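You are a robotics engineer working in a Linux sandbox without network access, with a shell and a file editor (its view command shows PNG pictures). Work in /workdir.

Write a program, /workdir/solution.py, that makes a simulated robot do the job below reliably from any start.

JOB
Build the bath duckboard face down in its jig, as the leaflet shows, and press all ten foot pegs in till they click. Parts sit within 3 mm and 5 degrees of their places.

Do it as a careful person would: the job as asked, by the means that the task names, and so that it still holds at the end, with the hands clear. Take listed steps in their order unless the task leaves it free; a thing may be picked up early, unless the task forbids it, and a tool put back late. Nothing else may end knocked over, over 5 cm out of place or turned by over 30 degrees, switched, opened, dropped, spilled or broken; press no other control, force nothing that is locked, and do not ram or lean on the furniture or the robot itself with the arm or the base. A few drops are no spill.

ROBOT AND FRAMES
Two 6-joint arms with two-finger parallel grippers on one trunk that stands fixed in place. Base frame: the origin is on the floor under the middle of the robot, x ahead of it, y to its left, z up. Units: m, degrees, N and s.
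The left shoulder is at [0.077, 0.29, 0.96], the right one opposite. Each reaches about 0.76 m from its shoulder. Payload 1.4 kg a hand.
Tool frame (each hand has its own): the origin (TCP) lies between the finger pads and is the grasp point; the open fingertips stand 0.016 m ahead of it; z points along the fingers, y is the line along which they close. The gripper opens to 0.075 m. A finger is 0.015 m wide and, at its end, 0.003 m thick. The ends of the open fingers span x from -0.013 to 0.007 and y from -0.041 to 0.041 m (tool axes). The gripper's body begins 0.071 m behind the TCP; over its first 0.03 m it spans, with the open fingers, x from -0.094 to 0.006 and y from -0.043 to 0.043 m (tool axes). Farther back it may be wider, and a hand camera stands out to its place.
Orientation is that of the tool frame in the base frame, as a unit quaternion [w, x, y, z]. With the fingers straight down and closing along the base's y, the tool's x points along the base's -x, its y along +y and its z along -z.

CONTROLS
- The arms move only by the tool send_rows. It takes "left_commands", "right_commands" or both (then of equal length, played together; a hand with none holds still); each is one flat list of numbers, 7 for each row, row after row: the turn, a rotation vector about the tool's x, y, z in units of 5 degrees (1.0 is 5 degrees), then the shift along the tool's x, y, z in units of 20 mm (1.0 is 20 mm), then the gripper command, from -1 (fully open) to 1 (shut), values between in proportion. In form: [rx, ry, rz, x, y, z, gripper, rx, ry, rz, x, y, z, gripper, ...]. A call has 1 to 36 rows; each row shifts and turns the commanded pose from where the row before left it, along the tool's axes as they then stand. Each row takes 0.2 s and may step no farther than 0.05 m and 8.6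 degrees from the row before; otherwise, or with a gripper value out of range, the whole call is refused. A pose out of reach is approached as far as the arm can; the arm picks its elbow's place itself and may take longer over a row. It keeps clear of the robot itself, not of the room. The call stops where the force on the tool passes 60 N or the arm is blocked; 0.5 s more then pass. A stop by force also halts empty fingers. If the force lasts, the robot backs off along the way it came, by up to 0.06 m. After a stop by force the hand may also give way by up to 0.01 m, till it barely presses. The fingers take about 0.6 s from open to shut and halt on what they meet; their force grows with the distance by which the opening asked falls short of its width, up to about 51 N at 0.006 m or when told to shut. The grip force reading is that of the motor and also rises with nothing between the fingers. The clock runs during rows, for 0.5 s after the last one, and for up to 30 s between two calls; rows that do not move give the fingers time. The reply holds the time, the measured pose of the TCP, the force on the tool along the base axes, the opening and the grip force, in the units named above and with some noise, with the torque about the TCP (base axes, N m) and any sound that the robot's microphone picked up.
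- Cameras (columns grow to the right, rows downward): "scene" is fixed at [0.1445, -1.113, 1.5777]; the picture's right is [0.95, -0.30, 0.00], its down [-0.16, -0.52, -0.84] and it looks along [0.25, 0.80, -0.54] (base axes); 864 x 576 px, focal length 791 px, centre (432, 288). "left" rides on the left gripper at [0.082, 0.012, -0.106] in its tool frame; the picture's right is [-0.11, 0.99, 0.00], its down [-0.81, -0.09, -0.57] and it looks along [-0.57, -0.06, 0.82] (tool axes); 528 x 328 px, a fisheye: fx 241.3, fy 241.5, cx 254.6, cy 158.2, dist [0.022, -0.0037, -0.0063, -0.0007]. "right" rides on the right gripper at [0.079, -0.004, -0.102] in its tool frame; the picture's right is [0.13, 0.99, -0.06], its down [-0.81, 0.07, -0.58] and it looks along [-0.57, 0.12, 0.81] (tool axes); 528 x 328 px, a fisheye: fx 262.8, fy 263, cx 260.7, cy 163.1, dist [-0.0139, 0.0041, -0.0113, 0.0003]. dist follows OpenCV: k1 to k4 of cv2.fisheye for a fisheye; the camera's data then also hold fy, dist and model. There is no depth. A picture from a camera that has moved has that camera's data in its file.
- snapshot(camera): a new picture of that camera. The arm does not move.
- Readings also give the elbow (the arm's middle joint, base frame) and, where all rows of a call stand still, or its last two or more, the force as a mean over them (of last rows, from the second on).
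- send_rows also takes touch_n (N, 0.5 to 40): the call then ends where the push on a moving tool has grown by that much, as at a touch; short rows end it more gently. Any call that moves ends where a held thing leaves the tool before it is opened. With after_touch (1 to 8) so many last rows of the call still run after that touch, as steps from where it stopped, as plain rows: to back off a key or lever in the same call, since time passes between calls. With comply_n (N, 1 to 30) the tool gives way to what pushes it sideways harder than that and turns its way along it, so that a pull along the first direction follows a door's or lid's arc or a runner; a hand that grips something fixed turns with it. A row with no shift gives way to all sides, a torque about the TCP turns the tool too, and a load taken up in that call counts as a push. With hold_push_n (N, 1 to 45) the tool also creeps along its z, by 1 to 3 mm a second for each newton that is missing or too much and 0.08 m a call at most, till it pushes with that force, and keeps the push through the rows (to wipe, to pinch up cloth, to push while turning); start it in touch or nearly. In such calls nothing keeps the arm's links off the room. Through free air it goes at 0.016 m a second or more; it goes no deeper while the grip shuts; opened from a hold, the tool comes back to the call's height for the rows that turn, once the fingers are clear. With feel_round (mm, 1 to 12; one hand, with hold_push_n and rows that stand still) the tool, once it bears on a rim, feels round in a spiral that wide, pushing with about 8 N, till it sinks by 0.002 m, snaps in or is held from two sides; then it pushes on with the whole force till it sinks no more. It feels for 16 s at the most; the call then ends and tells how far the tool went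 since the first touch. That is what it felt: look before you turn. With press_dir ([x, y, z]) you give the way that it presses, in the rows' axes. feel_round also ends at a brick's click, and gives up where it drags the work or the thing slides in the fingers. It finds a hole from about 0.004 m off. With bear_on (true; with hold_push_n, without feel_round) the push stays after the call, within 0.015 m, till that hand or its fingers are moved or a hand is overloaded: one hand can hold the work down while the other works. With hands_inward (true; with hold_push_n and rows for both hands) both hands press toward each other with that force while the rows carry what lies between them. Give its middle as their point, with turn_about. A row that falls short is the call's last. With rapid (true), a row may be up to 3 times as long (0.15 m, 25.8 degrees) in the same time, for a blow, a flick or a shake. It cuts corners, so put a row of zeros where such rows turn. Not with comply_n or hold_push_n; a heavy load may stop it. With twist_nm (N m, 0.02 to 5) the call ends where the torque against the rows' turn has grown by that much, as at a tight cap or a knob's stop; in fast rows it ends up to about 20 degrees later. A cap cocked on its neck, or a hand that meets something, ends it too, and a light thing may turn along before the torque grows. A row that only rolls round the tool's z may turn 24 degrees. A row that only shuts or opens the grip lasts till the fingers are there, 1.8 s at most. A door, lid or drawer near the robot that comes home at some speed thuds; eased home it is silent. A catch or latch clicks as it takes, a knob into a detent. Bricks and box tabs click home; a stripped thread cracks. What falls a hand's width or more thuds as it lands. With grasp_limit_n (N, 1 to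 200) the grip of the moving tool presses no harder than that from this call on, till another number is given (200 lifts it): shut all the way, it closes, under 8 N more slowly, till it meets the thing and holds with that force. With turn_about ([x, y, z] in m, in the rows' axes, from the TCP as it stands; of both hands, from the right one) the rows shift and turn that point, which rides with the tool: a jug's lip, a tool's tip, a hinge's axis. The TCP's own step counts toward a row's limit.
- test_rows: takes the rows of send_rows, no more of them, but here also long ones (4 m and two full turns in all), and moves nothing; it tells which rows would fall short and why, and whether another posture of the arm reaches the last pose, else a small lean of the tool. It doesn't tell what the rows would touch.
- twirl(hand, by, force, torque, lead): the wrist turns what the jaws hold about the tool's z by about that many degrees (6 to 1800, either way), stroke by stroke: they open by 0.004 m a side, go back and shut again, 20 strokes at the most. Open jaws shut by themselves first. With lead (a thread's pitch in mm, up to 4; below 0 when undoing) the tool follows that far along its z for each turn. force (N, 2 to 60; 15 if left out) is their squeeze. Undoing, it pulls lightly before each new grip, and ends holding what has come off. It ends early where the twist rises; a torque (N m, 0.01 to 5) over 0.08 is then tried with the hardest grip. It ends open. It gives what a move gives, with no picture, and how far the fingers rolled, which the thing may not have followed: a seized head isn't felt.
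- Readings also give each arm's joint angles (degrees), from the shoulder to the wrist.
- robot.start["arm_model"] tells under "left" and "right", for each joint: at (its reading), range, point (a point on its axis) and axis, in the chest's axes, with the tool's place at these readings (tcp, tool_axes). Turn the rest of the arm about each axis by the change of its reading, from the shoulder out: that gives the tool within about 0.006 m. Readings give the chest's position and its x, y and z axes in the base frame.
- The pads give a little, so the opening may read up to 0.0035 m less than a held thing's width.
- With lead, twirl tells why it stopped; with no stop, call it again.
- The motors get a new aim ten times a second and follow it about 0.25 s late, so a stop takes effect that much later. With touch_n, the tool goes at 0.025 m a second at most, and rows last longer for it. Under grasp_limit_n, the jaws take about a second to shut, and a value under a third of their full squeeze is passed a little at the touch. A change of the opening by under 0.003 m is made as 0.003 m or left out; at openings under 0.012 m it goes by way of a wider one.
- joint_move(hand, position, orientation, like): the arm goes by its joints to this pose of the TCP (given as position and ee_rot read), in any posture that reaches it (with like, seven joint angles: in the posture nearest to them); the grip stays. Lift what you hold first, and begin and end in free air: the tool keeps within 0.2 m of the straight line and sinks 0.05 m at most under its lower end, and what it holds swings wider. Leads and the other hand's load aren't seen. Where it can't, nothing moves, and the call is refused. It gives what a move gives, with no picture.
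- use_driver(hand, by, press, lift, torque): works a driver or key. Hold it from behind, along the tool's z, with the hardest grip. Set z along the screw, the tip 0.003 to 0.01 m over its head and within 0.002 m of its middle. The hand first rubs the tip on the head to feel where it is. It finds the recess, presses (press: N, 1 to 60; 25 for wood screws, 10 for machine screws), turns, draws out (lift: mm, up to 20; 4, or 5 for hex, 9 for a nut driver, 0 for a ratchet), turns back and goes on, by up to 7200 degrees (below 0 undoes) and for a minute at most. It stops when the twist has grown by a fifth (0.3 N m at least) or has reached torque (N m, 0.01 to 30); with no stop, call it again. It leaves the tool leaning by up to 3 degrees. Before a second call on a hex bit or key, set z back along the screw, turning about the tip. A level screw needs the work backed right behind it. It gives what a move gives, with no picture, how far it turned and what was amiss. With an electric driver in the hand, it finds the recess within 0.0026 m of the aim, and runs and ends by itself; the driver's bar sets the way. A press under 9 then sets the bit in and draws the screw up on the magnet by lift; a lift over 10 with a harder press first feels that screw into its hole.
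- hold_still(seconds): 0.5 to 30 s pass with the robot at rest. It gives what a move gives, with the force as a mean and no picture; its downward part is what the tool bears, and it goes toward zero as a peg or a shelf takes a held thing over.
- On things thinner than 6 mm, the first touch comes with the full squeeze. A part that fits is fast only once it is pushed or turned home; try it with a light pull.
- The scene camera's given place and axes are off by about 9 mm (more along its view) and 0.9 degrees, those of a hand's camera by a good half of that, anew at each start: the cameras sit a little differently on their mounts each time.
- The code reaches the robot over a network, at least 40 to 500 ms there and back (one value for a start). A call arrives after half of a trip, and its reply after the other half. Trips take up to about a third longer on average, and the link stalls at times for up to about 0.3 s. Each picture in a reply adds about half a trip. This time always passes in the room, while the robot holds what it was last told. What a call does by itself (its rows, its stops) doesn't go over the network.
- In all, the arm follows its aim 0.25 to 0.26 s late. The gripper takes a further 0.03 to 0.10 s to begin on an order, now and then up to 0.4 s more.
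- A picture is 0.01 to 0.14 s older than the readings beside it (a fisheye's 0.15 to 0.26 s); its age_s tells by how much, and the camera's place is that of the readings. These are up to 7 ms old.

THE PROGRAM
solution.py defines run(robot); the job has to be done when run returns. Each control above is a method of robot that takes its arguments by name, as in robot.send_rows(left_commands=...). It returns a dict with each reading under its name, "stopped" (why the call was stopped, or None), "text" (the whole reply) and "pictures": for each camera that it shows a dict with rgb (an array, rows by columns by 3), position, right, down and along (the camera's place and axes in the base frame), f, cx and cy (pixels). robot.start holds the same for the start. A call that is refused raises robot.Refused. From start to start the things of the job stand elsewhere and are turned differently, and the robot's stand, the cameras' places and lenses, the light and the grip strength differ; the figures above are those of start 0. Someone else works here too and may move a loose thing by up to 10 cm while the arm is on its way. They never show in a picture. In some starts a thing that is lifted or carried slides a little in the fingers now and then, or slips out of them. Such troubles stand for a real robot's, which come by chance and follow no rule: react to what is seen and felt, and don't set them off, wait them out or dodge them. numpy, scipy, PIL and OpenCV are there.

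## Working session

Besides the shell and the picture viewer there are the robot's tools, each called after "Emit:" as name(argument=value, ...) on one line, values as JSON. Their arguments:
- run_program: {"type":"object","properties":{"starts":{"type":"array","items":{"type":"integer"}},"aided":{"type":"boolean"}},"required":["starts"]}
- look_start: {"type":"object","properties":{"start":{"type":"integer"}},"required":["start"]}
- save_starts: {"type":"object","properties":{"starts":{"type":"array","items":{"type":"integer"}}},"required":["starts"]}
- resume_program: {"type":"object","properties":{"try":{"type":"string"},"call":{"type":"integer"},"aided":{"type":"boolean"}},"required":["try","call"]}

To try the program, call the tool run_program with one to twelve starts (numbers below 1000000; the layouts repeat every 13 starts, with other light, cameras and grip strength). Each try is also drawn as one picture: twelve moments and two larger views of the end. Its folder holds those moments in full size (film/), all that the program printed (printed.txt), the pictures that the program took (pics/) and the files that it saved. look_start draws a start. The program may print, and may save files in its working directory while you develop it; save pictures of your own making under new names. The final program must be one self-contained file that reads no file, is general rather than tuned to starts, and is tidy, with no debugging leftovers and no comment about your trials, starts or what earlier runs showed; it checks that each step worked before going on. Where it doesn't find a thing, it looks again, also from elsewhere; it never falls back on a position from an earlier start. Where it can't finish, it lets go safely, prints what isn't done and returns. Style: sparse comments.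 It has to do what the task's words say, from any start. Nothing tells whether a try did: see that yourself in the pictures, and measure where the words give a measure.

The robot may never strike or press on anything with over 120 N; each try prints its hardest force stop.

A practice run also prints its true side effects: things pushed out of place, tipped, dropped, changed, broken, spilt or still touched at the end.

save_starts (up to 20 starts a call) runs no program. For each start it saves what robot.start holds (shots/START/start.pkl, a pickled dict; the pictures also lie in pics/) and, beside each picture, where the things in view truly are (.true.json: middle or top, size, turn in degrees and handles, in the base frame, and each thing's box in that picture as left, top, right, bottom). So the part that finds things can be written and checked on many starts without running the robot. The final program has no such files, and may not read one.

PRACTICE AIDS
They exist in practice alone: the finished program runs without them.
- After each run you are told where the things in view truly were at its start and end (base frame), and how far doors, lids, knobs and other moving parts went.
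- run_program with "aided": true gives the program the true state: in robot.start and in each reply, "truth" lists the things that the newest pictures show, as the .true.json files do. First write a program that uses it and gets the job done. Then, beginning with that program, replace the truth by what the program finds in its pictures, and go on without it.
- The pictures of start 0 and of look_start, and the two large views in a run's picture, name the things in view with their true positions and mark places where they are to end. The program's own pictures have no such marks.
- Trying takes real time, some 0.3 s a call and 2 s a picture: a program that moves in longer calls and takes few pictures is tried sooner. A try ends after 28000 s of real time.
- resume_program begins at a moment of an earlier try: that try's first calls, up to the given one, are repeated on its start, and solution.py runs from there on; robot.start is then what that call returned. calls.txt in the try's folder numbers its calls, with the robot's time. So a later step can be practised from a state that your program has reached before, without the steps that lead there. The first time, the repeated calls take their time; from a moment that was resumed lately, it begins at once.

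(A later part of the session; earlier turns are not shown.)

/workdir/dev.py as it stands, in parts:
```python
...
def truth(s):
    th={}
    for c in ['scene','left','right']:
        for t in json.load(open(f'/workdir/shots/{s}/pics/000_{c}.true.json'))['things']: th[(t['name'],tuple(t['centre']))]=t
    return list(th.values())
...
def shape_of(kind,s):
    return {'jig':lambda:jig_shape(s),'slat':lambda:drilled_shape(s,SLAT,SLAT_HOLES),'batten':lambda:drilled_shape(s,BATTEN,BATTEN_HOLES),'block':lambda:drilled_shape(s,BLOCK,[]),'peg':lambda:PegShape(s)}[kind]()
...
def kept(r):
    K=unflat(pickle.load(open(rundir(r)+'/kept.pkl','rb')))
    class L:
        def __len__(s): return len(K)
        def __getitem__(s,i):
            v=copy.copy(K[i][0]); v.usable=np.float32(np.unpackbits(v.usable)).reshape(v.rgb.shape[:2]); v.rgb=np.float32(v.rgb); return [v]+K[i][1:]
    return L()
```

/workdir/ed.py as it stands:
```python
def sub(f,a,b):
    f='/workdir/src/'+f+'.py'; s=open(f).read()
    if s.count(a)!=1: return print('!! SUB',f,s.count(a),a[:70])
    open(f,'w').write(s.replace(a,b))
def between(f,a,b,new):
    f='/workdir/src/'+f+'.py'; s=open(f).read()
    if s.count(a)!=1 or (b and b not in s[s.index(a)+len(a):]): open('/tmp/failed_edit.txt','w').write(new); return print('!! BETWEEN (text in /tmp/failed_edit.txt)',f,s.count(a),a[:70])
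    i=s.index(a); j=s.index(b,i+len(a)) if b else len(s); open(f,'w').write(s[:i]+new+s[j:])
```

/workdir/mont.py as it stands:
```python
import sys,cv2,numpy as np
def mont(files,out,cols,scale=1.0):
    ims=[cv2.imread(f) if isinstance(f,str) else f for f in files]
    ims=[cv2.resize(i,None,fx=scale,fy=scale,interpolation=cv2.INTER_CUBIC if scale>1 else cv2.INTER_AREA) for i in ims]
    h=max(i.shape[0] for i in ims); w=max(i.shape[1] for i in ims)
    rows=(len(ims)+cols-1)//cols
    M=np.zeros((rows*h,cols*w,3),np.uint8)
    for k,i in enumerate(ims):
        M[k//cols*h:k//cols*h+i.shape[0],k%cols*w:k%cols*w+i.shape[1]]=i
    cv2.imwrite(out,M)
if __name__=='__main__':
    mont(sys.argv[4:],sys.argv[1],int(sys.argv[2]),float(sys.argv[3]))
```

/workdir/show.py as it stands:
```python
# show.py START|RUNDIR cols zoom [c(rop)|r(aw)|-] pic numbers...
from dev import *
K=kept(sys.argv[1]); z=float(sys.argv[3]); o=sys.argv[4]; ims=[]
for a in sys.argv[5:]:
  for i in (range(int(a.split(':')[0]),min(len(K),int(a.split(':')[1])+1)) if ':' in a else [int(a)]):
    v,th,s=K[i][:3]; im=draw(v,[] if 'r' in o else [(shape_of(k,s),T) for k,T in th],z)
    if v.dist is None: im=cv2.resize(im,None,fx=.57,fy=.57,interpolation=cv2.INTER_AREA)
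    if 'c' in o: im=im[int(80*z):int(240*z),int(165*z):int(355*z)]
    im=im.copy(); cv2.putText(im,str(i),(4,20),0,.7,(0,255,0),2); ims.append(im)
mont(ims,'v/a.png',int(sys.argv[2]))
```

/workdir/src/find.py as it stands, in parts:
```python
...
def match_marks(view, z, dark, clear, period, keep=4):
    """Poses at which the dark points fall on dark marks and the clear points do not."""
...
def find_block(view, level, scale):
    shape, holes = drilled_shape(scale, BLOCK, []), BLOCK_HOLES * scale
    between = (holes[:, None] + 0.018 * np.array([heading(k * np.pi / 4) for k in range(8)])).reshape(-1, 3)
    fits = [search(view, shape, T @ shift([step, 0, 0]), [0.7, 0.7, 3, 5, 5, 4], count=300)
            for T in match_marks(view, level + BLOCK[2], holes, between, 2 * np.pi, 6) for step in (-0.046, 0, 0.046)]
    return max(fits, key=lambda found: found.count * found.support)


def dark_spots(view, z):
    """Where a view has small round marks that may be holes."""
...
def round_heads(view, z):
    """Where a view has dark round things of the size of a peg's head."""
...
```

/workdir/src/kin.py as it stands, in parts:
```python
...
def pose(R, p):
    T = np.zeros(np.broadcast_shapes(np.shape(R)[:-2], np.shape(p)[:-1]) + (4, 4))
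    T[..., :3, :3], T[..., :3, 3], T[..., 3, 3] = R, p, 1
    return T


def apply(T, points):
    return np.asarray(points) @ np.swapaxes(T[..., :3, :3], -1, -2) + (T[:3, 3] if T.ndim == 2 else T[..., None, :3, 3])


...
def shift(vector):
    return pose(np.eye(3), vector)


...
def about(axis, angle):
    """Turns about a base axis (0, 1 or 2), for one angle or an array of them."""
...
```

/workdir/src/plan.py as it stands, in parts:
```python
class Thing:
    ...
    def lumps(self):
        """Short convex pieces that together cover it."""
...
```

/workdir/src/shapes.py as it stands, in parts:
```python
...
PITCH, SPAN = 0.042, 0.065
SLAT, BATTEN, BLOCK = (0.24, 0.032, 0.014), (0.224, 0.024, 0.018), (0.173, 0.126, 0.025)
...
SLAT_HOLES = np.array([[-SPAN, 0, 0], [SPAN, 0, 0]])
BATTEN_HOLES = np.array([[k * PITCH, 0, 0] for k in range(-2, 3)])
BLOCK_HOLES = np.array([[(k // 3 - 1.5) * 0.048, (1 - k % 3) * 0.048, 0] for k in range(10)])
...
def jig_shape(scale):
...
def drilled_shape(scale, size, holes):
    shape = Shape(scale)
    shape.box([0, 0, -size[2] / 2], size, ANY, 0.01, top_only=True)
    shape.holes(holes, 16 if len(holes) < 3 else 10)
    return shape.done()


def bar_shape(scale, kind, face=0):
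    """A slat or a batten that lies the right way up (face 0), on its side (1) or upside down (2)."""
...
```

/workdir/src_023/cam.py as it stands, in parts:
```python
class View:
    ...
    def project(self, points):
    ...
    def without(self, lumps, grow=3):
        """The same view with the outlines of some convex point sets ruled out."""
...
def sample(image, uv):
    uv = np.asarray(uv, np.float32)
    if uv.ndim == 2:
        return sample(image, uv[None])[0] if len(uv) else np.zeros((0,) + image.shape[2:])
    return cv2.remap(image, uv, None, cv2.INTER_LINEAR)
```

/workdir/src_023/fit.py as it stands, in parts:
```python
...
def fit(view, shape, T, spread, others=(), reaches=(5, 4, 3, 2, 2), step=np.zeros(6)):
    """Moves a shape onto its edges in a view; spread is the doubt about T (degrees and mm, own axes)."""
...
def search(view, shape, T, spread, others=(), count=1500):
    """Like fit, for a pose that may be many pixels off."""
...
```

View /workdir/v/a.png

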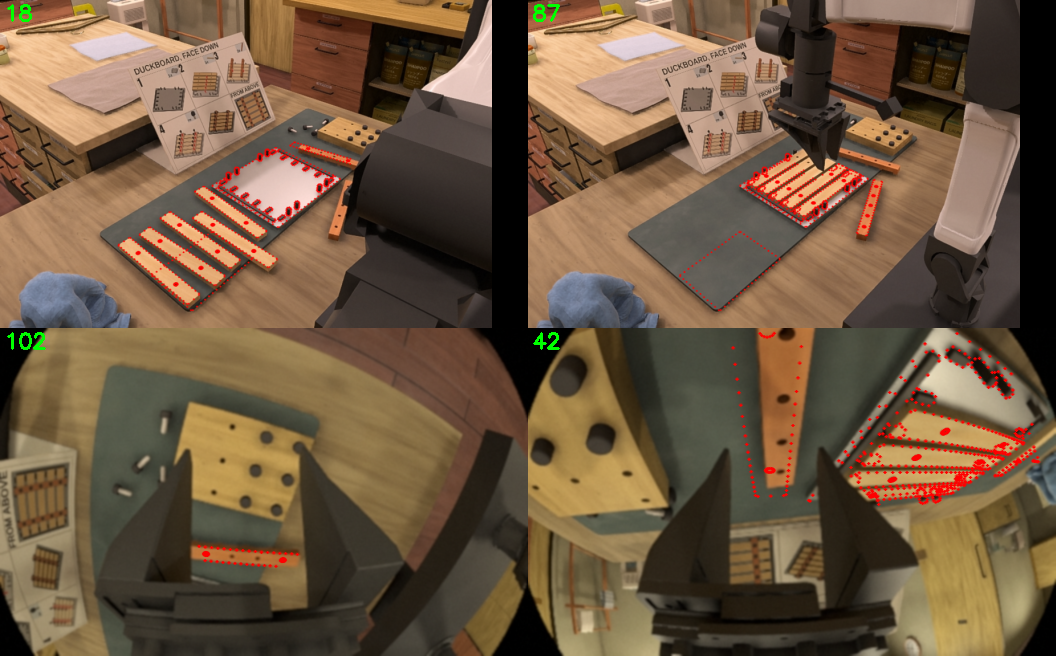

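```bash
cd /workdir && ls runs/036_start115 runs/036_start115/pics | head -30; cat src/cam.py; python - <<'EOF'
from dev import *
for t in truth(11): print(t['name'], t['centre'], t.get('yaw'))
EOF
```

```text
runs/036_start115:
calls.txt
film
film.png
kept.pkl
notes.txt
pics
printed.txt
slat.pkl
solution.py

runs/036_start115/pics:
000_left.json
000_left.png
000_right.json
000_right.png
000_scene.json
000_scene.png
004_scene.json
004_scene.png
005_scene.json
005_scene.png
009_left.json
009_left.png
012_left.json
012_left.png
015_left.json
015_left.png
018_left.json
018_left.png


class View:
    """A picture with its lens; T is the camera's pose in the room."""

    def __init__(self, picture):
        self.rgb = cv2.GaussianBlur(np.asarray(picture["rgb"], np.float32), (0, 0), 0.6)
        self.faintest = 1 + 2 * np.percentile(np.abs(self.rgb[:, 1:] - self.rgb[:, :-1]).mean(2), 50)
        axes = np.array([picture[k] for k in ("right", "down", "along")], float).T
        self.T = pose(Rotation.from_matrix(axes).as_matrix(), picture["position"])
        self.focal = np.array([picture["f"], picture.get("fy", picture["f"])], float)
        self.centre = np.array([picture["cx"], picture["cy"]], float) - 0.5
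        self.dist = np.asarray(picture["dist"], float) if picture.get("model") == "fisheye" else None
        self.usable = np.zeros(self.rgb.shape[:2], np.float32)
        self.usable[3:-3, 3:-3] = 1
        if self.dist is not None:
            v, u = np.indices(self.usable.shape)
            self.usable[np.hypot(u - u.mean(), v - v.mean()) > 0.95 * u.mean()] = 0

    def bend(self, angle):
        a2, k = angle * angle, self.dist
        return angle * (1 + a2 * (k[0] + a2 * (k[1] + a2 * (k[2] + a2 * k[3]))))

    def project(self, points):
        local = apply(inv(self.T), points)
        if self.dist is None:
            return local[..., :2] / np.maximum(local[..., 2:], 0.02) * self.focal + self.centre
        radius = np.maximum(np.hypot(local[..., 0], local[..., 1]), 1e-9)
        angle = np.arctan2(radius, local[..., 2])
        bent = self.bend(np.minimum(angle, 1.25)) + np.maximum(angle - 1.25, 0)
        return local[..., :2] * (bent / radius)[..., None] * self.focal + self.centre

    def on_level(self, points, z):
        """Where the sight lines through points meet a level."""
        rays = points - self.T[:3, 3]
        return self.T[:3, 3] + rays * (z - self.T[2, 3]) / rays[..., 2:]

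    def without(self, lumps, grow=3):
        """The same view with the outlines of some convex point sets ruled out."""
        other = copy.copy(self)
        other.usable = self.usable.copy()
        for lump in lumps:
            lump = lump[apply(inv(self.T), lump)[:, 2] > 0.005]
            if len(lump) > 2:
                hull = cv2.convexHull(np.int32(np.round(self.project(lump))))
                cv2.fillConvexPoly(other.usable, hull, 0)
                cv2.polylines(other.usable, [hull], True, 0, 2 * grow)
        return other


def sample(image, uv):
    uv = np.asarray(uv, np.float32)
    if uv.ndim == 2:
        return sample(image, uv[None])[0] if len(uv) else np.zeros((0,) + image.shape[2:])
    return cv2.remap(image, uv, None, cv2.INTER_LINEAR)
duckboard jig [0.513, 0.11, 0.754] -90.0
cypress slat [0.521, 0.273, 0.746] 178.0
cypress slat [0.449, 0.328, 0.746] 3.0
cypress slat [0.503, 0.381, 0.746] -177.0
cypress slat [0.494, 0.437, 0.746] -174.0
cypress slat [0.498, 0.492, 0.746] -177.0
notched batten [0.469, -0.082, 0.748] -78.0
notched batten [0.34, 0.07, 0.74] 23.0
foot peg [0.437, -0.18, 0.758] -90.0
foot peg [0.439, -0.223, 0.758] -69.0
foot peg [0.441, -0.267, 0.758] 131.0
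foot peg [0.48, -0.178, 0.758] -31.0
foot peg [0.482, -0.221, 0.758] -50.0
foot peg [0.484, -0.265, 0.758] 131.0
foot peg [0.632, -0.178, 0.747] -160.0
foot peg [0.654, -0.128, 0.747] 144.0
```

```bash
cd /workdir && python - <<'EOF'
from ed import *
between('find','def find_bars(','def round_heads(','''def hole_rows(spots, holes):
    """Poses of a bar at which two, or of a longer row at least three, of its holes fall on spots."""
    poses = []
    a, b = spots[np.array(np.triu_indices(len(spots), 1))]
    for first, last in itertools.combinations(holes, 2):
        for k in np.flatnonzero(np.abs(norm(b - a, axis=1) / (last - first) - 1) < 0.07):
            row = a[k] + np.outer((holes - first) / (last - first), b[k] - a[k])
            T = pose(about(2, np.arctan2(*(b[k] - a[k])[1::-1]) % np.pi), row.mean(0))
            hits = (norm(row[:, None] - spots, axis=2).min(1) < 0.004).sum()
            if hits >= min(len(holes), 3) and not any(np.allclose(T, other, atol=[0.05] * 3 + [0.004]) for other in poses):
                poses.append(T)
    return poses


def find_bars(view, scale, heights):
    """The slats and battens that a view shows, the clearest first; some are the same bar read differently."""
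    rated = []
    for z in heights:
        spots = dark_spots(view, z)
        for kind, holes in (("slat", SLAT_HOLES), ("batten", BATTEN_HOLES)):
            shape = bar_shape(scale, kind)
            for T in hole_rows(spots, scale * holes[:, 0]):
                found = fit(view, shape, T, [3, 1.5, 1.5, 4, 4, 5], reaches=(3, 2, 2))
                if found.support > 0.75 and found.count > 0.4 * len(shape.rows):
                    rated.append((found.count * found.support, kind, found))
    return [(kind, found) for _, kind, found in sorted(rated, key=lambda entry: -entry[0])]


''')
EOF
cat > t33.py <<'EOF'
from dev import *
import time
runs=sorted(glob.glob('runs/023_*')+glob.glob('runs/035_*')+glob.glob('runs/036_*'))
for r in runs:
    r=os.path.basename(r); n=int(r.split('start')[1])
    if not os.path.exists(f'runs/{r}/kept.pkl'): continue
    K=kept(r); th=truth(n%13)
    bars=[(t['name'].split()[1],np.array(t['centre']),t['yaw']) for t in th if 'slat' in t['name'] or 'batten' in t['name']]
    pegs=np.array([t['centre'] for t in th if 'peg' in t['name']])
    idx=[i for i in range(10,min(len(K),40)) if K[i][0].dist is None][:1]
    for i in idx:
        v,things,s,level,_=K[i]; t0=time.time()
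        F=find_bars(v,s,[level+0.013]); t1=time.time(); out=[]; seen=set()
        for kind,f in F:
            k=np.argmin([norm(c[:2]-f.T[:2,3]) for _,c,_ in bars]); ok=bars[k][0]==kind and norm(bars[k][1][:2]-f.T[:2,3])<0.02
            if ok and k in seen: continue
            if ok: seen.add(k)
            out.append(f"{kind[0] if ok else kind[0].upper()+'!'}{f.support:.2f}/{f.count}")
        jig=Thing('jig',jig_shape(s),[T for k,T in things if k=='jig'][0])
        b=find_block(v.without(jig.lumps()),level,s); d=norm(b.T[:2,3]-pegs[:,:2].mean(0))
        print(r,i,len(seen),' '.join(out),f'| block {b.support:.2f}/{b.count} d{d*1000:.0f} t{t1-t0:.1f} {time.time()-t1:.1f}')
EOF
python t33.py
```

```text
023_start0 16 7 b1.00/98 b0.99/97 s1.00/86 s1.00/86 s1.00/86 s1.00/86 s0.99/85 S!0.91/78 B!0.85/83 B!0.81/79 S!0.86/74 S!0.85/73 S!0.85/73 B!0.79/77 B!0.79/77 | block 0.98/57 d5 t0.2 1.3
023_start1 16 7 b1.00/98 b1.00/98 s1.00/86 s1.00/86 s0.99/85 s0.99/85 s0.99/85 B!0.81/79 B!0.81/79 B!0.79/77 B!0.78/76 | block 1.00/58 d8 t0.2 1.3
023_start10 16 7 b1.00/98 s1.00/86 s1.00/86 s1.00/86 s1.00/86 s1.00/86 b0.85/83 B!0.79/77 B!0.78/76 S!0.78/67 | block 0.98/57 d22 t0.2 1.3
023_start11 16 7 b0.99/97 b0.98/96 s1.00/86 s1.00/86 s1.00/86 s1.00/86 s1.00/86 B!0.82/80 B!0.81/79 S!0.86/74 B!0.79/77 B!0.78/76 S!0.83/71 | block 0.95/55 d19 t0.3 1.3
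023_start12 16 7 b1.00/98 b1.00/98 s1.00/86 s1.00/86 s1.00/86 s1.00/86 s1.00/86 B!0.88/86 B!0.85/83 S!0.90/77 B!0.84/82 S!0.88/76 S!0.88/76 S!0.87/75 B!0.80/78 B!0.79/77 B!0.84/72 B!0.78/76 B!0.80/66 S!0.77/66 | block 1.00/58 d26 t0.3 1.3
023_start2 16 7 b1.00/98 b1.00/98 s1.00/86 s1.00/86 s1.00/86 s1.00/86 s1.00/86 S!0.92/79 S!0.91/78 B!0.84/82 S!0.88/76 B!0.82/80 S!0.85/73 B!0.79/77 B!0.79/77 | block 0.97/56 d31 t0.3 1.3
023_start3 16 7 b1.00/98 b1.00/98 s1.00/86 s1.00/86 s1.00/86 s1.00/86 s1.00/86 S!0.86/74 B!0.80/78 B!0.80/78 B!0.79/77 S!0.84/72 S!0.84/72 B!0.78/76 S!0.83/71 | block 0.97/56 d21 t0.3 1.3
023_start4 16 5 s1.00/86 s1.00/86 s1.00/86 s1.00/86 s1.00/86 | block 0.70/31 d56 t0.1 1.2
023_start5 16 7 b0.99/97 b0.97/95 s1.00/86 s1.00/86 s1.00/86 s1.00/86 s1.00/86 B!0.81/79 B!0.81/79 B!0.78/76 | block 0.93/54 d11 t0.3 1.3
023_start7 16 7 b1.00/98 b1.00/98 s1.00/86 s1.00/86 s1.00/86 s1.00/86 s0.99/85 B!0.83/81 B!0.82/80 B!0.78/76 B!0.78/76 | block 0.83/48 d17 t0.2 1.3
023_start8 16 7 b1.00/98 b1.00/98 s1.00/86 s1.00/86 s1.00/86 s1.00/86 s1.00/86 B!0.86/84 B!0.85/83 S!0.88/76 S!0.87/75 B!0.80/78 B!0.78/76 | block 0.97/56 d17 t0.3 1.3
023_start9 16 7 b1.00/98 b1.00/98 s1.00/86 s1.00/86 s1.00/86 s1.00/86 s1.00/86 B!0.82/80 B!0.79/77 B!0.78/76 B!0.78/76 | block 0.95/55 d16 t0.2 1.3
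036_start113 18 6 b1.00/98 b1.00/98 s1.00/86 s1.00/86 s1.00/86 s1.00/86 S!0.90/77 S!0.88/76 S!0.88/76 B!0.83/81 S!0.87/75 B!0.80/78 B!0.79/77 B!0.78/76 | block 0.98/57 d18 t0.2 1.3
036_start114 18 7 b1.00/98 s1.00/86 s1.00/86 s1.00/86 s1.00/86 s1.00/86 b0.84/82 B!0.80/78 B!0.78/76 | block 0.98/57 d25 t0.2 1.3
036_start115 18 6 s1.00/86 s1.00/86 s1.00/86 s1.00/86 s1.00/86 b1.00/75 B!0.78/73 S!0.88/65 B!0.98/56 | block 0.74/43 d638 t0.2 1.2
036_start116 18 7 b1.00/98 b1.00/98 s1.00/86 s1.00/86 s1.00/86 s1.00/86 s1.00/86 S!0.94/81 B!0.85/83 B!0.84/82 S!0.88/76 S!0.86/74 S!0.85/73 B!0.79/77 B!0.79/77 B!0.77/75 | block 0.93/54 d27 t0.3 1.2
036_start117 18 7 b1.00/98 b1.00/98 s1.00/86 s1.00/86 s1.00/86 s1.00/86 s1.00/86 B!0.89/87 S!0.93/80 S!0.88/76 S!0.88/76 S!0.86/74 B!0.80/78 B!0.79/77 B!0.79/77 | block 0.93/54 d2 t0.2 1.3
036_start118 18 7 b1.00/98 b1.00/98 s1.00/86 s1.00/86 s1.00/86 s1.00/86 s1.00/86 B!0.84/82 B!0.79/77 B!0.78/76 B!0.78/76 | block 1.00/58 d7 t0.2 1.3
036_start119 18 6 b1.00/98 B!1.00/98 s1.00/86 s1.00/86 s1.00/86 s1.00/86 s1.00/86 S!0.92/79 S!0.91/78 B!0.85/83 B!0.85/83 S!0.90/77 S!0.88/76 B!0.82/80 B!0.80/78 | block 0.95/55 d30 t0.4 1.2
036_start120 18 7 b1.00/98 b1.00/98 s1.00/86 s1.00/86 s1.00/86 s1.00/86 s1.00/86 B!0.81/79 B!0.80/78 B!0.79/77 B!0.79/77 | block 0.98/57 d21 t0.1 1.2
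```

```bash
cd /workdir && cat > t34.py <<'EOF'
from dev import *
for r in sys.argv[1:]:
    n=int(r.split('start')[1]); K=kept(r); th=truth(n%13)
    pegs=np.array([t['centre'] for t in th if 'peg' in t['name']]); out=[]
    for i in range(18,len(K)):
        v,things,s,level,_=K[i]
        if v.T[2,3]<level+0.2: continue
        lumps=[l for k,T in things if k in('jig','slat','batten') for l in Thing(k,shape_of(k,s),T).lumps()]
        b=find_block(v.without(lumps),level,s); d=norm(b.T[:2,3]-pegs[:,:2].mean(0))
        if b.support>0.6 and b.count>25: out.append(f"{i}{'S' if v.dist is None else ''}:{b.support:.2f}/{b.count}/d{d*1000:.0f}")
    print(r,' '.join(out),flush=True)
EOF
(python t34.py 036_start115 036_start117 036_start113 > /tmp/a.txt &  python t34.py 036_start119 036_start116 036_start118 > /tmp/b.txt; wait); cat /tmp/a.txt /tmp/b.txt
```

```text
036_start115 18S:0.84/47/d9 43S:0.97/39/d22 45S:0.97/39/d22 47S:0.95/38/d21 49S:0.97/39/d21 51S:0.95/38/d21 53S:0.97/39/d22 55S:0.95/37/d21 57S:0.95/37/d21 59S:0.95/37/d22 61S:0.97/39/d22 63S:0.95/37/d22 65S:0.97/38/d22 67S:0.95/36/d22 69S:0.97/38/d22 71S:0.97/36/d22 73S:0.95/37/d21 75S:0.97/36/d21 77S:0.95/35/d21 86S:1.00/33/d23 87S:0.83/30/d76 96S:0.69/40/d312 97S:0.81/29/d76 101:1.00/37/d18 102:0.90/38/d23 105:0.76/26/d443 107:1.00/30/d21 108:1.00/35/d22 109:0.68/34/d334
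036_start117 18S:0.93/54/d2 31:0.66/38/d477 61:0.62/36/d509 62:0.82/41/d0 63:1.00/33/d1 64:0.92/45/d2 65:0.88/30/d0 67:0.77/30/d32 106:0.82/41/d0 107:1.00/33/d2 108:0.68/26/d31 109:0.81/42/d0 110:0.87/34/d0 111:0.84/47/d1 112:0.97/28/d3 113S:0.98/57/d3 114S:1.00/58/d3 115:0.71/41/d471 116:0.74/43/d460 119:0.72/31/d344 123S:0.98/57/d3 124S:1.00/58/d3 125:0.75/39/d381 128:0.78/45/d411 129:0.73/40/d1 130:0.97/28/d4 133:0.69/33/d517 135:0.67/39/d397 136:1.00/58/d3 137:1.00/30/d4
036_start113 18S:0.97/38/d19 19S:0.97/38/d19 40S:0.97/38/d19 41S:0.97/38/d19 51S:0.97/38/d19 52S:0.97/38/d19 53:0.60/35/d455 61:0.69/40/d480 76:0.76/41/d17 77:0.82/36/d18 78:0.88/28/d15 79:0.88/37/d17 80:0.94/32/d18 81:0.83/35/d16 111:0.62/28/d173
036_start119 18S:0.95/55/d30 51:0.92/44/d29 64:0.79/27/d566 65:0.73/41/d30 66:1.00/31/d29 67:0.93/42/d30 68:0.96/53/d29 69:1.00/27/d29 96:0.80/28/d995 98:0.63/27/d411 102:0.76/41/d28 103:0.88/37/d28 104:0.98/53/d31 105:1.00/32/d32 106:0.88/49/d26 107S:1.00/58/d30 109S:1.00/58/d30 119:1.00/28/d32 122S:1.00/58/d30 124S:1.00/58/d30 126:0.67/35/d634 131:1.00/34/d31 132:1.00/45/d31 133:1.00/54/d30 134:0.66/38/d1013 136:0.66/38/d866 137:0.73/38/d232 138:0.94/32/d31 139:0.89/40/d29 140:0.73/41/d30 141:1.00/31/d29 142:1.00/55/d30 143:0.87/41/d31 144:0.78/42/d30 145S:1.00/58/d30 147S:1.00/58/d30 149:0.63/32/d634 156:0.75/41/d28 157:0.84/37/d28 158:1.00/55/d30 159:1.00/32/d30 160:0.81/46/d28 161S:1.00/58/d30
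036_start116 18S:0.93/54/d27 67S:0.91/53/d29 73:0.83/34/d27 74:0.97/31/d26 75:0.90/37/d27 76:0.82/37/d29 77:1.00/28/d335 80:0.64/32/d367 110S:0.98/57/d28 116S:0.97/56/d28
036_start118 18S:0.79/42/d8 20S:0.77/41/d8 50:0.60/35/d387 63:0.87/26/d52 64:0.77/43/d9 65:0.89/40/d9 66:0.75/41/d9 67:0.88/35/d9 99:0.79/44/d10 100:0.90/43/d9 102:0.62/28/d90 106:0.75/42/d10 107:1.00/34/d9 108:0.77/44/d9 109:0.85/39/d10
```

```bash
cd /workdir && python - <<'EOF'
from ed import *
between('find','def find_block(','def dark_spots(','''def find_block(view, level, scale):
    """The best fit of the pegs' block; its support also counts how even its top is and how dark its holes are."""
    def rated(found):
        top, marks = (view.project(apply(found.T, points)) for points in (between, holes[:, None] + 0.003 * ring))
        top, marks = (np.log(sample(view.rgb, uv) + 10)[shown] for uv, shown in (
            (top, sample(view.usable, top) > 0.99), (marks, sample(view.usable, marks).min(1) > 0.99)))
        if len(marks) < 4 or len(top) < 20:
            return found._replace(support=0.0)
        even = (np.abs(top - np.median(top, 0)).max(1) < 0.2).mean()
        dark = ((marks - np.median(top, 0)).mean(2).min(1) < -0.15).mean()
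        if DEBUG is not None: DEBUG[found.count, found.support * min(even / 0.6, dark / 0.8, 1)] = even, dark
        return found._replace(support=found.support * min(even / 0.6, dark / 0.8, 1))

    shape, holes, ring = drilled_shape(scale, BLOCK, []), BLOCK_HOLES * scale, about(2, np.arange(8) * np.pi / 4)[:, 0]
    between = (holes[:, None] + 0.018 * ring).reshape(-1, 3)
    fits = [rated(search(view, shape, T @ shift([step, 0, 0]), [0.7, 0.7, 3, 5, 5, 4], count=300))
            for T in match_marks(view, level + BLOCK[2], holes, between, 2 * np.pi, 6) for step in (-0.046, 0, 0.046)]
    return max(fits, key=lambda found: found.count * found.support)
DEBUG = {}

''')
EOF
cat > t34.py <<'EOF'
from dev import *
S={'036_start115':[18,43,86,87,96,97,101,102,105,109],'036_start117':[18,31,61,62,63,64,65,67,106,108,109,111,115,116,119,125,128,129,133,135],'036_start113':[18,61,76,77,78,81],'036_start119':[18,64,65,96,102,103,126,134,136,137,140,144,156],'036_start116':[18,73,76,77],'036_start118':[18,63,64,66,99,106]}
for r in sys.argv[1:]:
    n=int(r.split('start')[1]); K=kept(r); th=truth(n%13)
    pegs=np.array([t['centre'] for t in th if 'peg' in t['name']]); out=[]
    for i in S[r]:
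        v,things,s,level,_=K[i]
        lumps=[l for k,T in things if k in('jig',) for l in Thing(k,shape_of(k,s),T).lumps()]
        b=find_block(v.without(lumps),level,s); d=norm(b.T[:2,3]-pegs[:,:2].mean(0)); e=DEBUG.get((b.count,b.support),(0,0))
        if b.support>0.5 and b.count>25 or d<0.05: out.append(f"{i}{'S' if v.dist is None else ''}:{b.support:.2f}/{b.count}/e{e[0]:.2f}/k{e[1]:.1f}/d{d*1000:.0f}")
    print(r,' '.join(out),flush=True)
EOF
(python t34.py 036_start115 036_start117 > /tmp/a.txt &  python t34.py 036_start119 036_start116 036_start118 036_start113 > /tmp/b.txt; wait); cat /tmp/a.txt /tmp/b.txt
```

```text
036_start115 43S:0.97/39/e0.83/k1.0/d22 86S:1.00/33/e0.80/k1.0/d23 87S:0.85/22/e0.74/k1.0/d26 97S:0.89/24/e0.76/k1.0/d26 101:1.00/37/e0.81/k1.0/d18 102:0.90/38/e0.82/k0.9/d23 105:0.73/26/e0.57/k0.8/d443
036_start117 18S:0.93/54/e0.80/k1.0/d2 31:0.59/30/e0.52/k0.8/d380 62:0.82/41/e0.84/k1.0/d0 63:1.00/33/e0.80/k0.8/d1 64:0.92/45/e0.81/k0.9/d2 65:0.88/30/e0.85/k1.0/d0 67:0.78/21/e0.85/k1.0/d31 106:0.82/41/e0.86/k1.0/d0 108:0.81/21/e0.86/k1.0/d31 109:0.81/42/e0.87/k1.0/d0 111:0.84/47/e0.86/k1.0/d1 129:0.73/40/e0.86/k1.0/d1
036_start119 18S:0.95/55/e0.81/k0.8/d30 65:0.73/41/e0.62/k0.8/d30 102:0.76/41/e0.87/k1.0/d28 103:0.88/37/e0.84/k1.0/d28 140:0.73/41/e0.70/k1.0/d30 144:0.78/42/e0.78/k1.0/d30 156:0.75/41/e0.85/k1.0/d28
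036_start116 18S:0.93/54/e0.76/k1.0/d27 73:0.83/34/e0.92/k1.0/d27 76:0.82/37/e0.89/k1.0/d29
036_start118 18S:1.00/58/e0.84/k1.0/d7 63:0.78/26/e0.54/k0.9/d52 64:0.77/43/e0.85/k0.8/d9 66:0.75/41/e0.86/k0.8/d9 99:0.79/44/e0.83/k0.8/d10 106:0.75/42/e0.88/k1.0/d10
036_start113 18S:0.98/57/e0.82/k1.0/d18 76:0.76/41/e0.75/k1.0/d17 77:0.82/36/e0.84/k1.0/d18 78:0.88/28/e0.95/k1.0/d15 81:0.81/34/e0.76/k1.0/d16
```

```bash
cd /workdir && cat src/kin.py | sed -n 1,128p; grep CHECKPOINT runs/036_start11[58]/notes.txt | head -4; python show.py 023_start12 3 1.1 r 84 95 140 83 85 86
```

```text
import collections
import contextlib
import copy
import itertools

import cv2
import numpy as np
from numpy.linalg import inv, norm
from scipy import ndimage
from scipy.optimize import linear_sum_assignment
from scipy.sparse import csgraph
from scipy.spatial.transform import Rotation

UP = np.array([0.0, 0.0, 1.0])
DEG = np.pi / 180
BASES = {"left": np.array([0.06, 0.3, 0.96]), "right": np.array([0.06, -0.3, 0.96])}
LINKS = np.array([0.02, 0.264, 0.25224, 0.074])
CRANK = -13.76 * DEG
TOOL = np.array([0.044, 0.0, 0.1663])
LOWEST = np.array([-140, -80, 28, -85, -83, -114]) * DEG
HIGHEST = np.array([140, 114, 170, 85, 83, 114]) * DEG


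def unit(v):
    return v / norm(v, axis=-1, keepdims=True)


def rot(vector):
    return cv2.Rodrigues(np.asarray(vector, float))[0]


def rotvec(matrix):
    return Rotation.from_matrix(matrix).as_rotvec()


def wrap(angle, period=2 * np.pi):
    return (angle + period / 2) % period - period / 2


def heading(yaw):
    return np.array([np.cos(yaw), np.sin(yaw), 0.0])


def pose(R, p):
    T = np.zeros(np.broadcast_shapes(np.shape(R)[:-2], np.shape(p)[:-1]) + (4, 4))
    T[..., :3, :3], T[..., :3, 3], T[..., 3, 3] = R, p, 1
    return T


def apply(T, points):
    return np.asarray(points) @ np.swapaxes(T[..., :3, :3], -1, -2) + (T[:3, 3] if T.ndim == 2 else T[..., None, :3, 3])


def nudge(step):
    return pose(rot(step[:3]), step[3:6])


def six(T):
    return np.r_[rotvec(T[:3, :3]), T[:3, 3]]


def shift(vector):
    return pose(np.eye(3), vector)


def yaw_of(T):
    return np.arctan2(T[1, 0], T[0, 0])


def about(axis, angle):
    """Turns about a base axis (0, 1 or 2), for one angle or an array of them."""
    angle = np.asarray(angle, float)
    i, j = (axis + 1) % 3, (axis + 2) % 3
    R = np.zeros(angle.shape + (3, 3))
    R[..., axis, axis] = 1
    R[..., i, i] = R[..., j, j] = np.cos(angle)
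    R[..., j, i], R[..., i, j] = np.sin(angle), -np.sin(angle)
    return R


def tool_axes(yaw, tilt=0.0, lean=0.0):
    """Fingers down, then tilted ahead about their closing line, then leant to the left."""
    return about(2, yaw) @ about(0, lean) @ about(1, np.pi - np.asarray(tilt))


def joints_at(side, q):
    """Shoulder, elbow and the two wrist points."""
    out = heading(q[0])
    angles = np.array([np.pi / 2, q[1], q[1] + q[2] + CRANK, q[1] + q[2] + q[3]])[:, None]
    return BASES[side] + np.cumsum(LINKS[:, None] * (np.sin(angles) * out + np.cos(angles) * UP), 0)


def forward(side, q):
    R = about(2, q[0]) @ about(1, q[1] + q[2] + q[3]) @ about(0, -q[4]) @ about(2, q[5])
    return pose(R, joints_at(side, q)[3] + R @ TOOL)


def inverse(side, T):
    """Joint angles for one tool pose or many."""
    R = T[..., :3, :3]
    wrist = T[..., :3, 3] - R @ TOOL - BASES[side]
    yaw = np.arctan2(wrist[..., 1], wrist[..., 0])
    local = about(2, -yaw) @ R
    pitch = np.arctan2(local[..., 0, 2], local[..., 2, 2]) % (2 * np.pi)
    r = np.hypot(wrist[..., 0], wrist[..., 1]) - LINKS[0] - LINKS[3] * np.sin(pitch)
    z = wrist[..., 2] - LINKS[3] * np.cos(pitch)
    upper, fore = LINKS[1:3]
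    bend = np.arccos(np.clip((r * r + z * z - upper ** 2 - fore ** 2) / (2 * upper * fore), -1, 1))
    lift = np.arctan2(r, z) - np.arctan2(fore * np.sin(bend), upper + fore * np.cos(bend))
    return np.stack([yaw, lift, bend - CRANK, pitch - lift - bend + CRANK, np.arcsin(np.clip(local[..., 1, 2], -1, 1)),
                     np.arctan2(local[..., 1, 0], local[..., 1, 1])], -1)


def jacobian(side, q, point=(0, 0, 0)):
    """Shift of a tool point (rows 0-2) and turn (rows 3-5) per joint, in base axes."""
    T, (shoulder, elbow, wrist, flange) = forward(side, q), joints_at(side, q)
    across = heading(q[0] + np.pi / 2)
    axes = np.array([UP, across, across, across, np.cross(unit(flange - wrist), across), T[:3, 2]])
    pivots = np.array([BASES[side], shoulder, elbow, wrist, flange, flange])
    return np.r_[np.cross(axes, apply(T, point) - pivots).T, axes.T]


def levers(q):
    """Lever of the hand's weight about each joint."""
    upper, fore, hand = np.moveaxis(np.cumsum(q[..., 1:4], -1), -1, 0)
    wrist = 0.14 * np.sin(hand)
    elbow = wrist + LINKS[2] * np.sin(fore + CRANK)
    return np.stack([0 * hand, elbow + LINKS[1] * np.sin(upper), elbow, wrist, 0.07 * np.sin(q[..., 4]), 0 * hand], -1)
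runs/036_start115/notes.txt:c297 t976 p85 CHECKPOINT slat
runs/036_start118/notes.txt:c151 t488 p50 CHECKPOINT slat
runs/036_start118/notes.txt:c188 t595 p63 CHECKPOINT batten
runs/036_start118/notes.txt:c219 t696 p71 CHECKPOINT peg1
```

View /workdir/v/a.png

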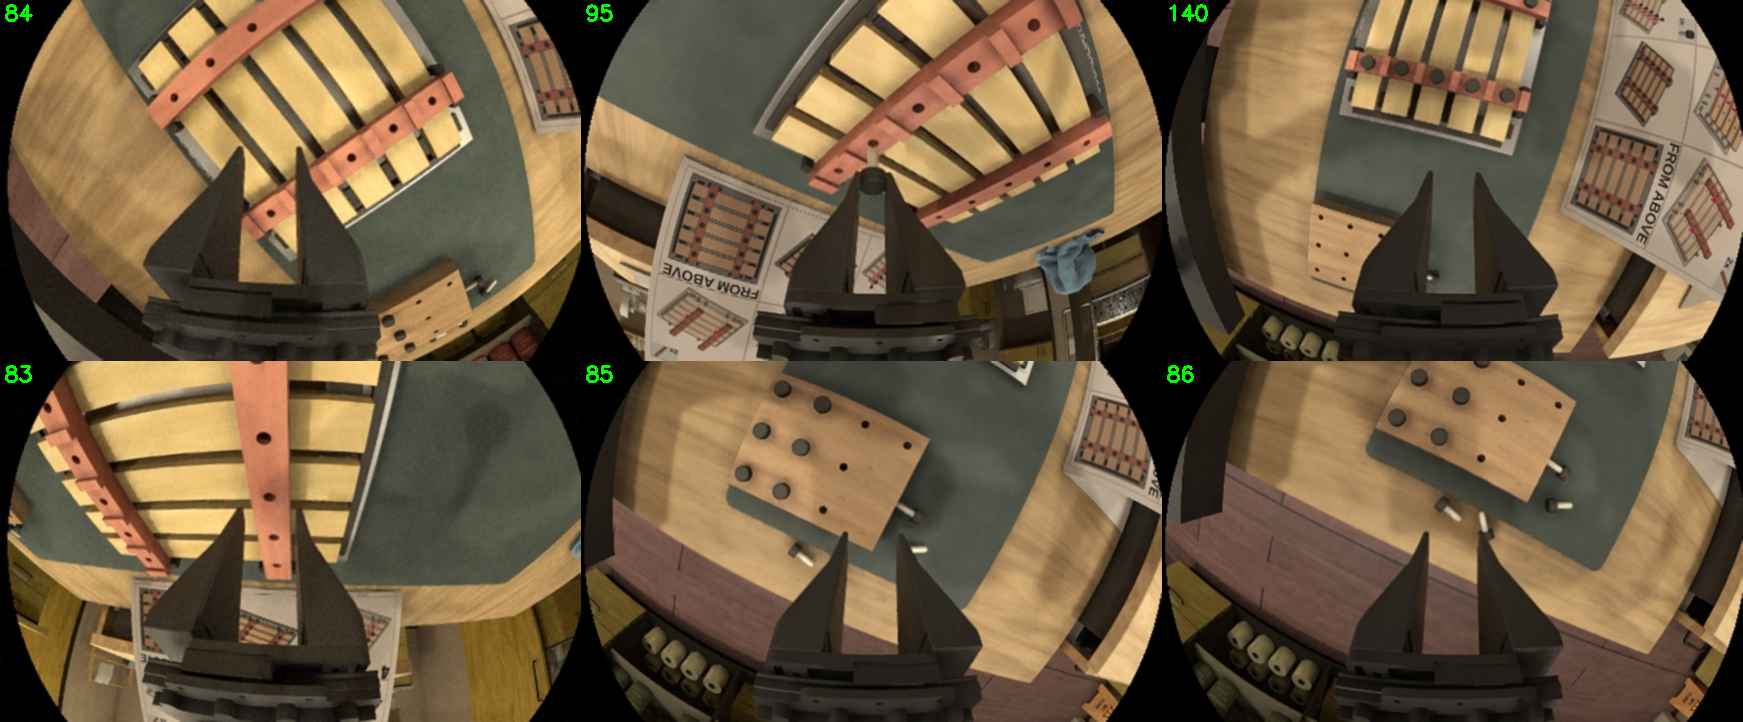

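```bash
cd /workdir && python - <<'EOF'
from ed import *
sub('find','''        if DEBUG is not None: DEBUG[found.count, found.support * min(even / 0.6, dark / 0.8, 1)] = even, dark
''','')
sub('find','DEBUG = {}\n','\n')
sub('find','even / 0.6, dark','even / 0.65, dark')
EOF
cat > t35.py <<'EOF'
from dev import *
def bands(view,T,s):
    k,x,y=np.mgrid[-1.5:2,-0.011:0.0111:0.001,-0.007:0.0071:0.002]
    uv=view.project(apply(T,s*np.stack([k*PITCH+x,y,0*x],-1).reshape(4,-1,3)))
    ok=sample(view.usable,uv).min(1)>0.99
    p=np.log(sample(view.rgb,uv).mean(2)+10).reshape(x.shape).mean(2)[ok]
    d=p[:,3:]-p[:,:-3]
    return np.minimum(d.max(1),-d.min(1))
for r in sys.argv[1:]:
    K=kept(r); out=[]
    for i in range(18,len(K)):
        v,things,s,level,_=K[i]
        if v.dist is None: continue
        if any(k=='peg' for k,_ in things): break
        for k,T in things:
            if k=='batten' and norm(T[:3,3]-v.T[:3,3])<0.3:
                f=fit(v,shape_of(k,s),T,[1,1,1,2,2,2])
                b=bands(v,f.T,s)
                if f.support>0.6 and len(b)>1: out.append(f"{i}:"+','.join(f'{x*100:.0f}' for x in b))
    print(r,' '.join(out))
EOF
python t35.py 023_start12 036_start11{3,4,5,7,8,9} 036_start120
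```

```text
023_start12 54:1,1 55:0,3,-1,0 56:0,2,-1,-0 58:49,41,42,36 59:51,42,35,30 60:44,59,29,31 61:1,0,0 61:45,51,48 62:0,0,0 62:47,51,49 63:0,0,1 63:43,49,44 64:0,-0,1 64:40,43,49,38 65:0,3,-1,0 65:0,9,21,21 66:1,5,-1,0 66:8,14,23,18 68:7,17,25,30 68:0,4,-1,0 69:3,10,16,22 69:1,4,-1,0 70:25,37,42,41 70:-0,-1,1 71:19,26,28,38 71:0,-1,1 72:18,25,26,38 72:0,-1,0 73:9,9,31,26 73:-0,-1,1 74:0,0 75:4,7,18,24 75:0,1 76:2,5,14,20 76:-0,1 77:3,5,17,24 77:-0,1 78:3,7,23,23 78:-0,1 79:5,6,18,20 79:-1,1 80:-0,2 81:26,29,43,45 81:1,1,-0,-0 82:49,47,43,23 82:-0,0,-0,1 83:35,38,41,29 83:1,-0,-0,1 84:23,12 84:1,1
036_start113 21:1,1,0,0 21:1,0,0 25:0,0,0,0 25:0,0,0 27:1,0,0 30:1,0 31:1,0 32:1,1,0,0 32:1,0,0 34:1,1 35:0,1 37:0,1 38:0,0 45:1,0,0 47:1,0,0 62:1,0,1 62:0,3,-0,0 63:1,0,0,0 64:1,-1 65:1,-1 66:1,-1 67:1,-1 68:1,-0,1,1 69:1,1,-1,-0 70:1,1,-0,-0 71:7,1,1 71:0,0,1,0 72:-0,8,0,1 72:1,0,1,1 73:0,9,0,1 73:0,0,-0,1 74:0,1,0,0 74:0,1,0,0 75:1,0 75:0,1
036_start114 45:0,1,3,1 46:0,1,0,1 47:0,1 47:-2,-0 48:0,0 48:-3,-0 49:1,0 49:-2,-0 50:0,1 50:0,1,1 51:0,3,0,1 51:-0,0,0 52:0,-1 52:0,0,1,0 53:1,-1 53:-0,0,0,0 54:1,-0 54:-0,-0,1,1 55:0,-1 55:-0,0,1,0 56:1,1,-0,0 56:-0,0,1,1 57:1,1
036_start115 88:1,2,-0,0 89:1,0,-0,0 90:0,-2,-0 91:0,-2,-0 92:0,-2,-0 93:-0,-3,-0 94:0,-2,0 95:0,4,-0,0
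036_start117 47:0,1 48:0,2,-0,0 49:0,3,0,0 50:-1,3,-2,1 50:-0,0 51:-1,2,-1,1 51:0,0 52:-1,3,-1,0 52:-0,0 53:0,2,-0,-0 53:0,0 54:-0,0,1,1 54:0,-1,-0,-0 55:-0,1,0,1 55:-0,0,0,1 56:0,0,0,1 56:-1,2,1 57:0,1,-0,-0 57:-2,0,1 58:0,0,2,2 58:-2,1,1 59:1,1,1,1 59:-2,0,1 60:0,0,0,1 60:1,-0,-0,-0 61:0,0,1,1
036_start118 23:-0,1,0 23:0,0,1 24:-0,0,-0 24:0,0 25:0,0,-0 25:0,1 26:-0,1,-0 26:0,1,0 28:1,1,0,0 29:1,0,0,-0 32:0,0,0 32:0,0,0 34:1,0,0 34:0,1 38:1,0,0 38:0,0 40:1,0,-0 40:0,0 41:0,0,0 41:0,0 42:1,1 42:0,1 44:0,0,0 44:0,0 46:0,0 47:1,0 49:0,0,0 51:-0,-0,-0,-1 51:0,-0,2,0 52:0,-1,0,0 52:1,0,1,0 53:0,1,-1 54:1,1,-1 55:0,1,-1 56:0,1,-1 57:0,-0,-1 58:0,-1,1,0 58:0,0,1,0 59:1,-1,-3,-0 59:1,0,0 60:1,-1,-2,0 60:0,1,0 61:0,-1,-2,-0 61:1,0,0 62:0,2,-0,0 62:0,0,0,0 63:0,0 63:1,1
036_start119 52:1,-1,-0,0 53:0,-1,0 54:1,-1,0 55:0,-1,1 56:1,-2,1 57:1,1,1,1 58:1,-1,-1,0 59:1,-2,1,1 60:-0,0,-0,1 60:1,-2,-4,0 61:1,1,0,0 61:1,-2,-5,1 62:1,0,1 62:1,-3,-2,1 63:1,1,1,0 63:1,-0,0,0 64:1,1
036_start120 51:1,0 52:0,0,1,0 52:1,0 53:-0,-1,1 53:1,0,1 54:1,-2,0 54:0,-0,0 55:-0,-2,1 55:1,1,0 56:0,-1,1 56:1,-0,1 57:-0,-2,1 57:2,0,0 58:1,-0,1,0 58:1,1,1 59:1,1,-0,0 59:1,3,-0,-0 60:1,0,1 60:1,1 61:1,0,0 61:0,1 62:1,1,1 62:-0,1 63:0,1,1 63:-0,1 64:1,1,0 64:1,1,0,0 65:1,1,1 65:2,1,1
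```

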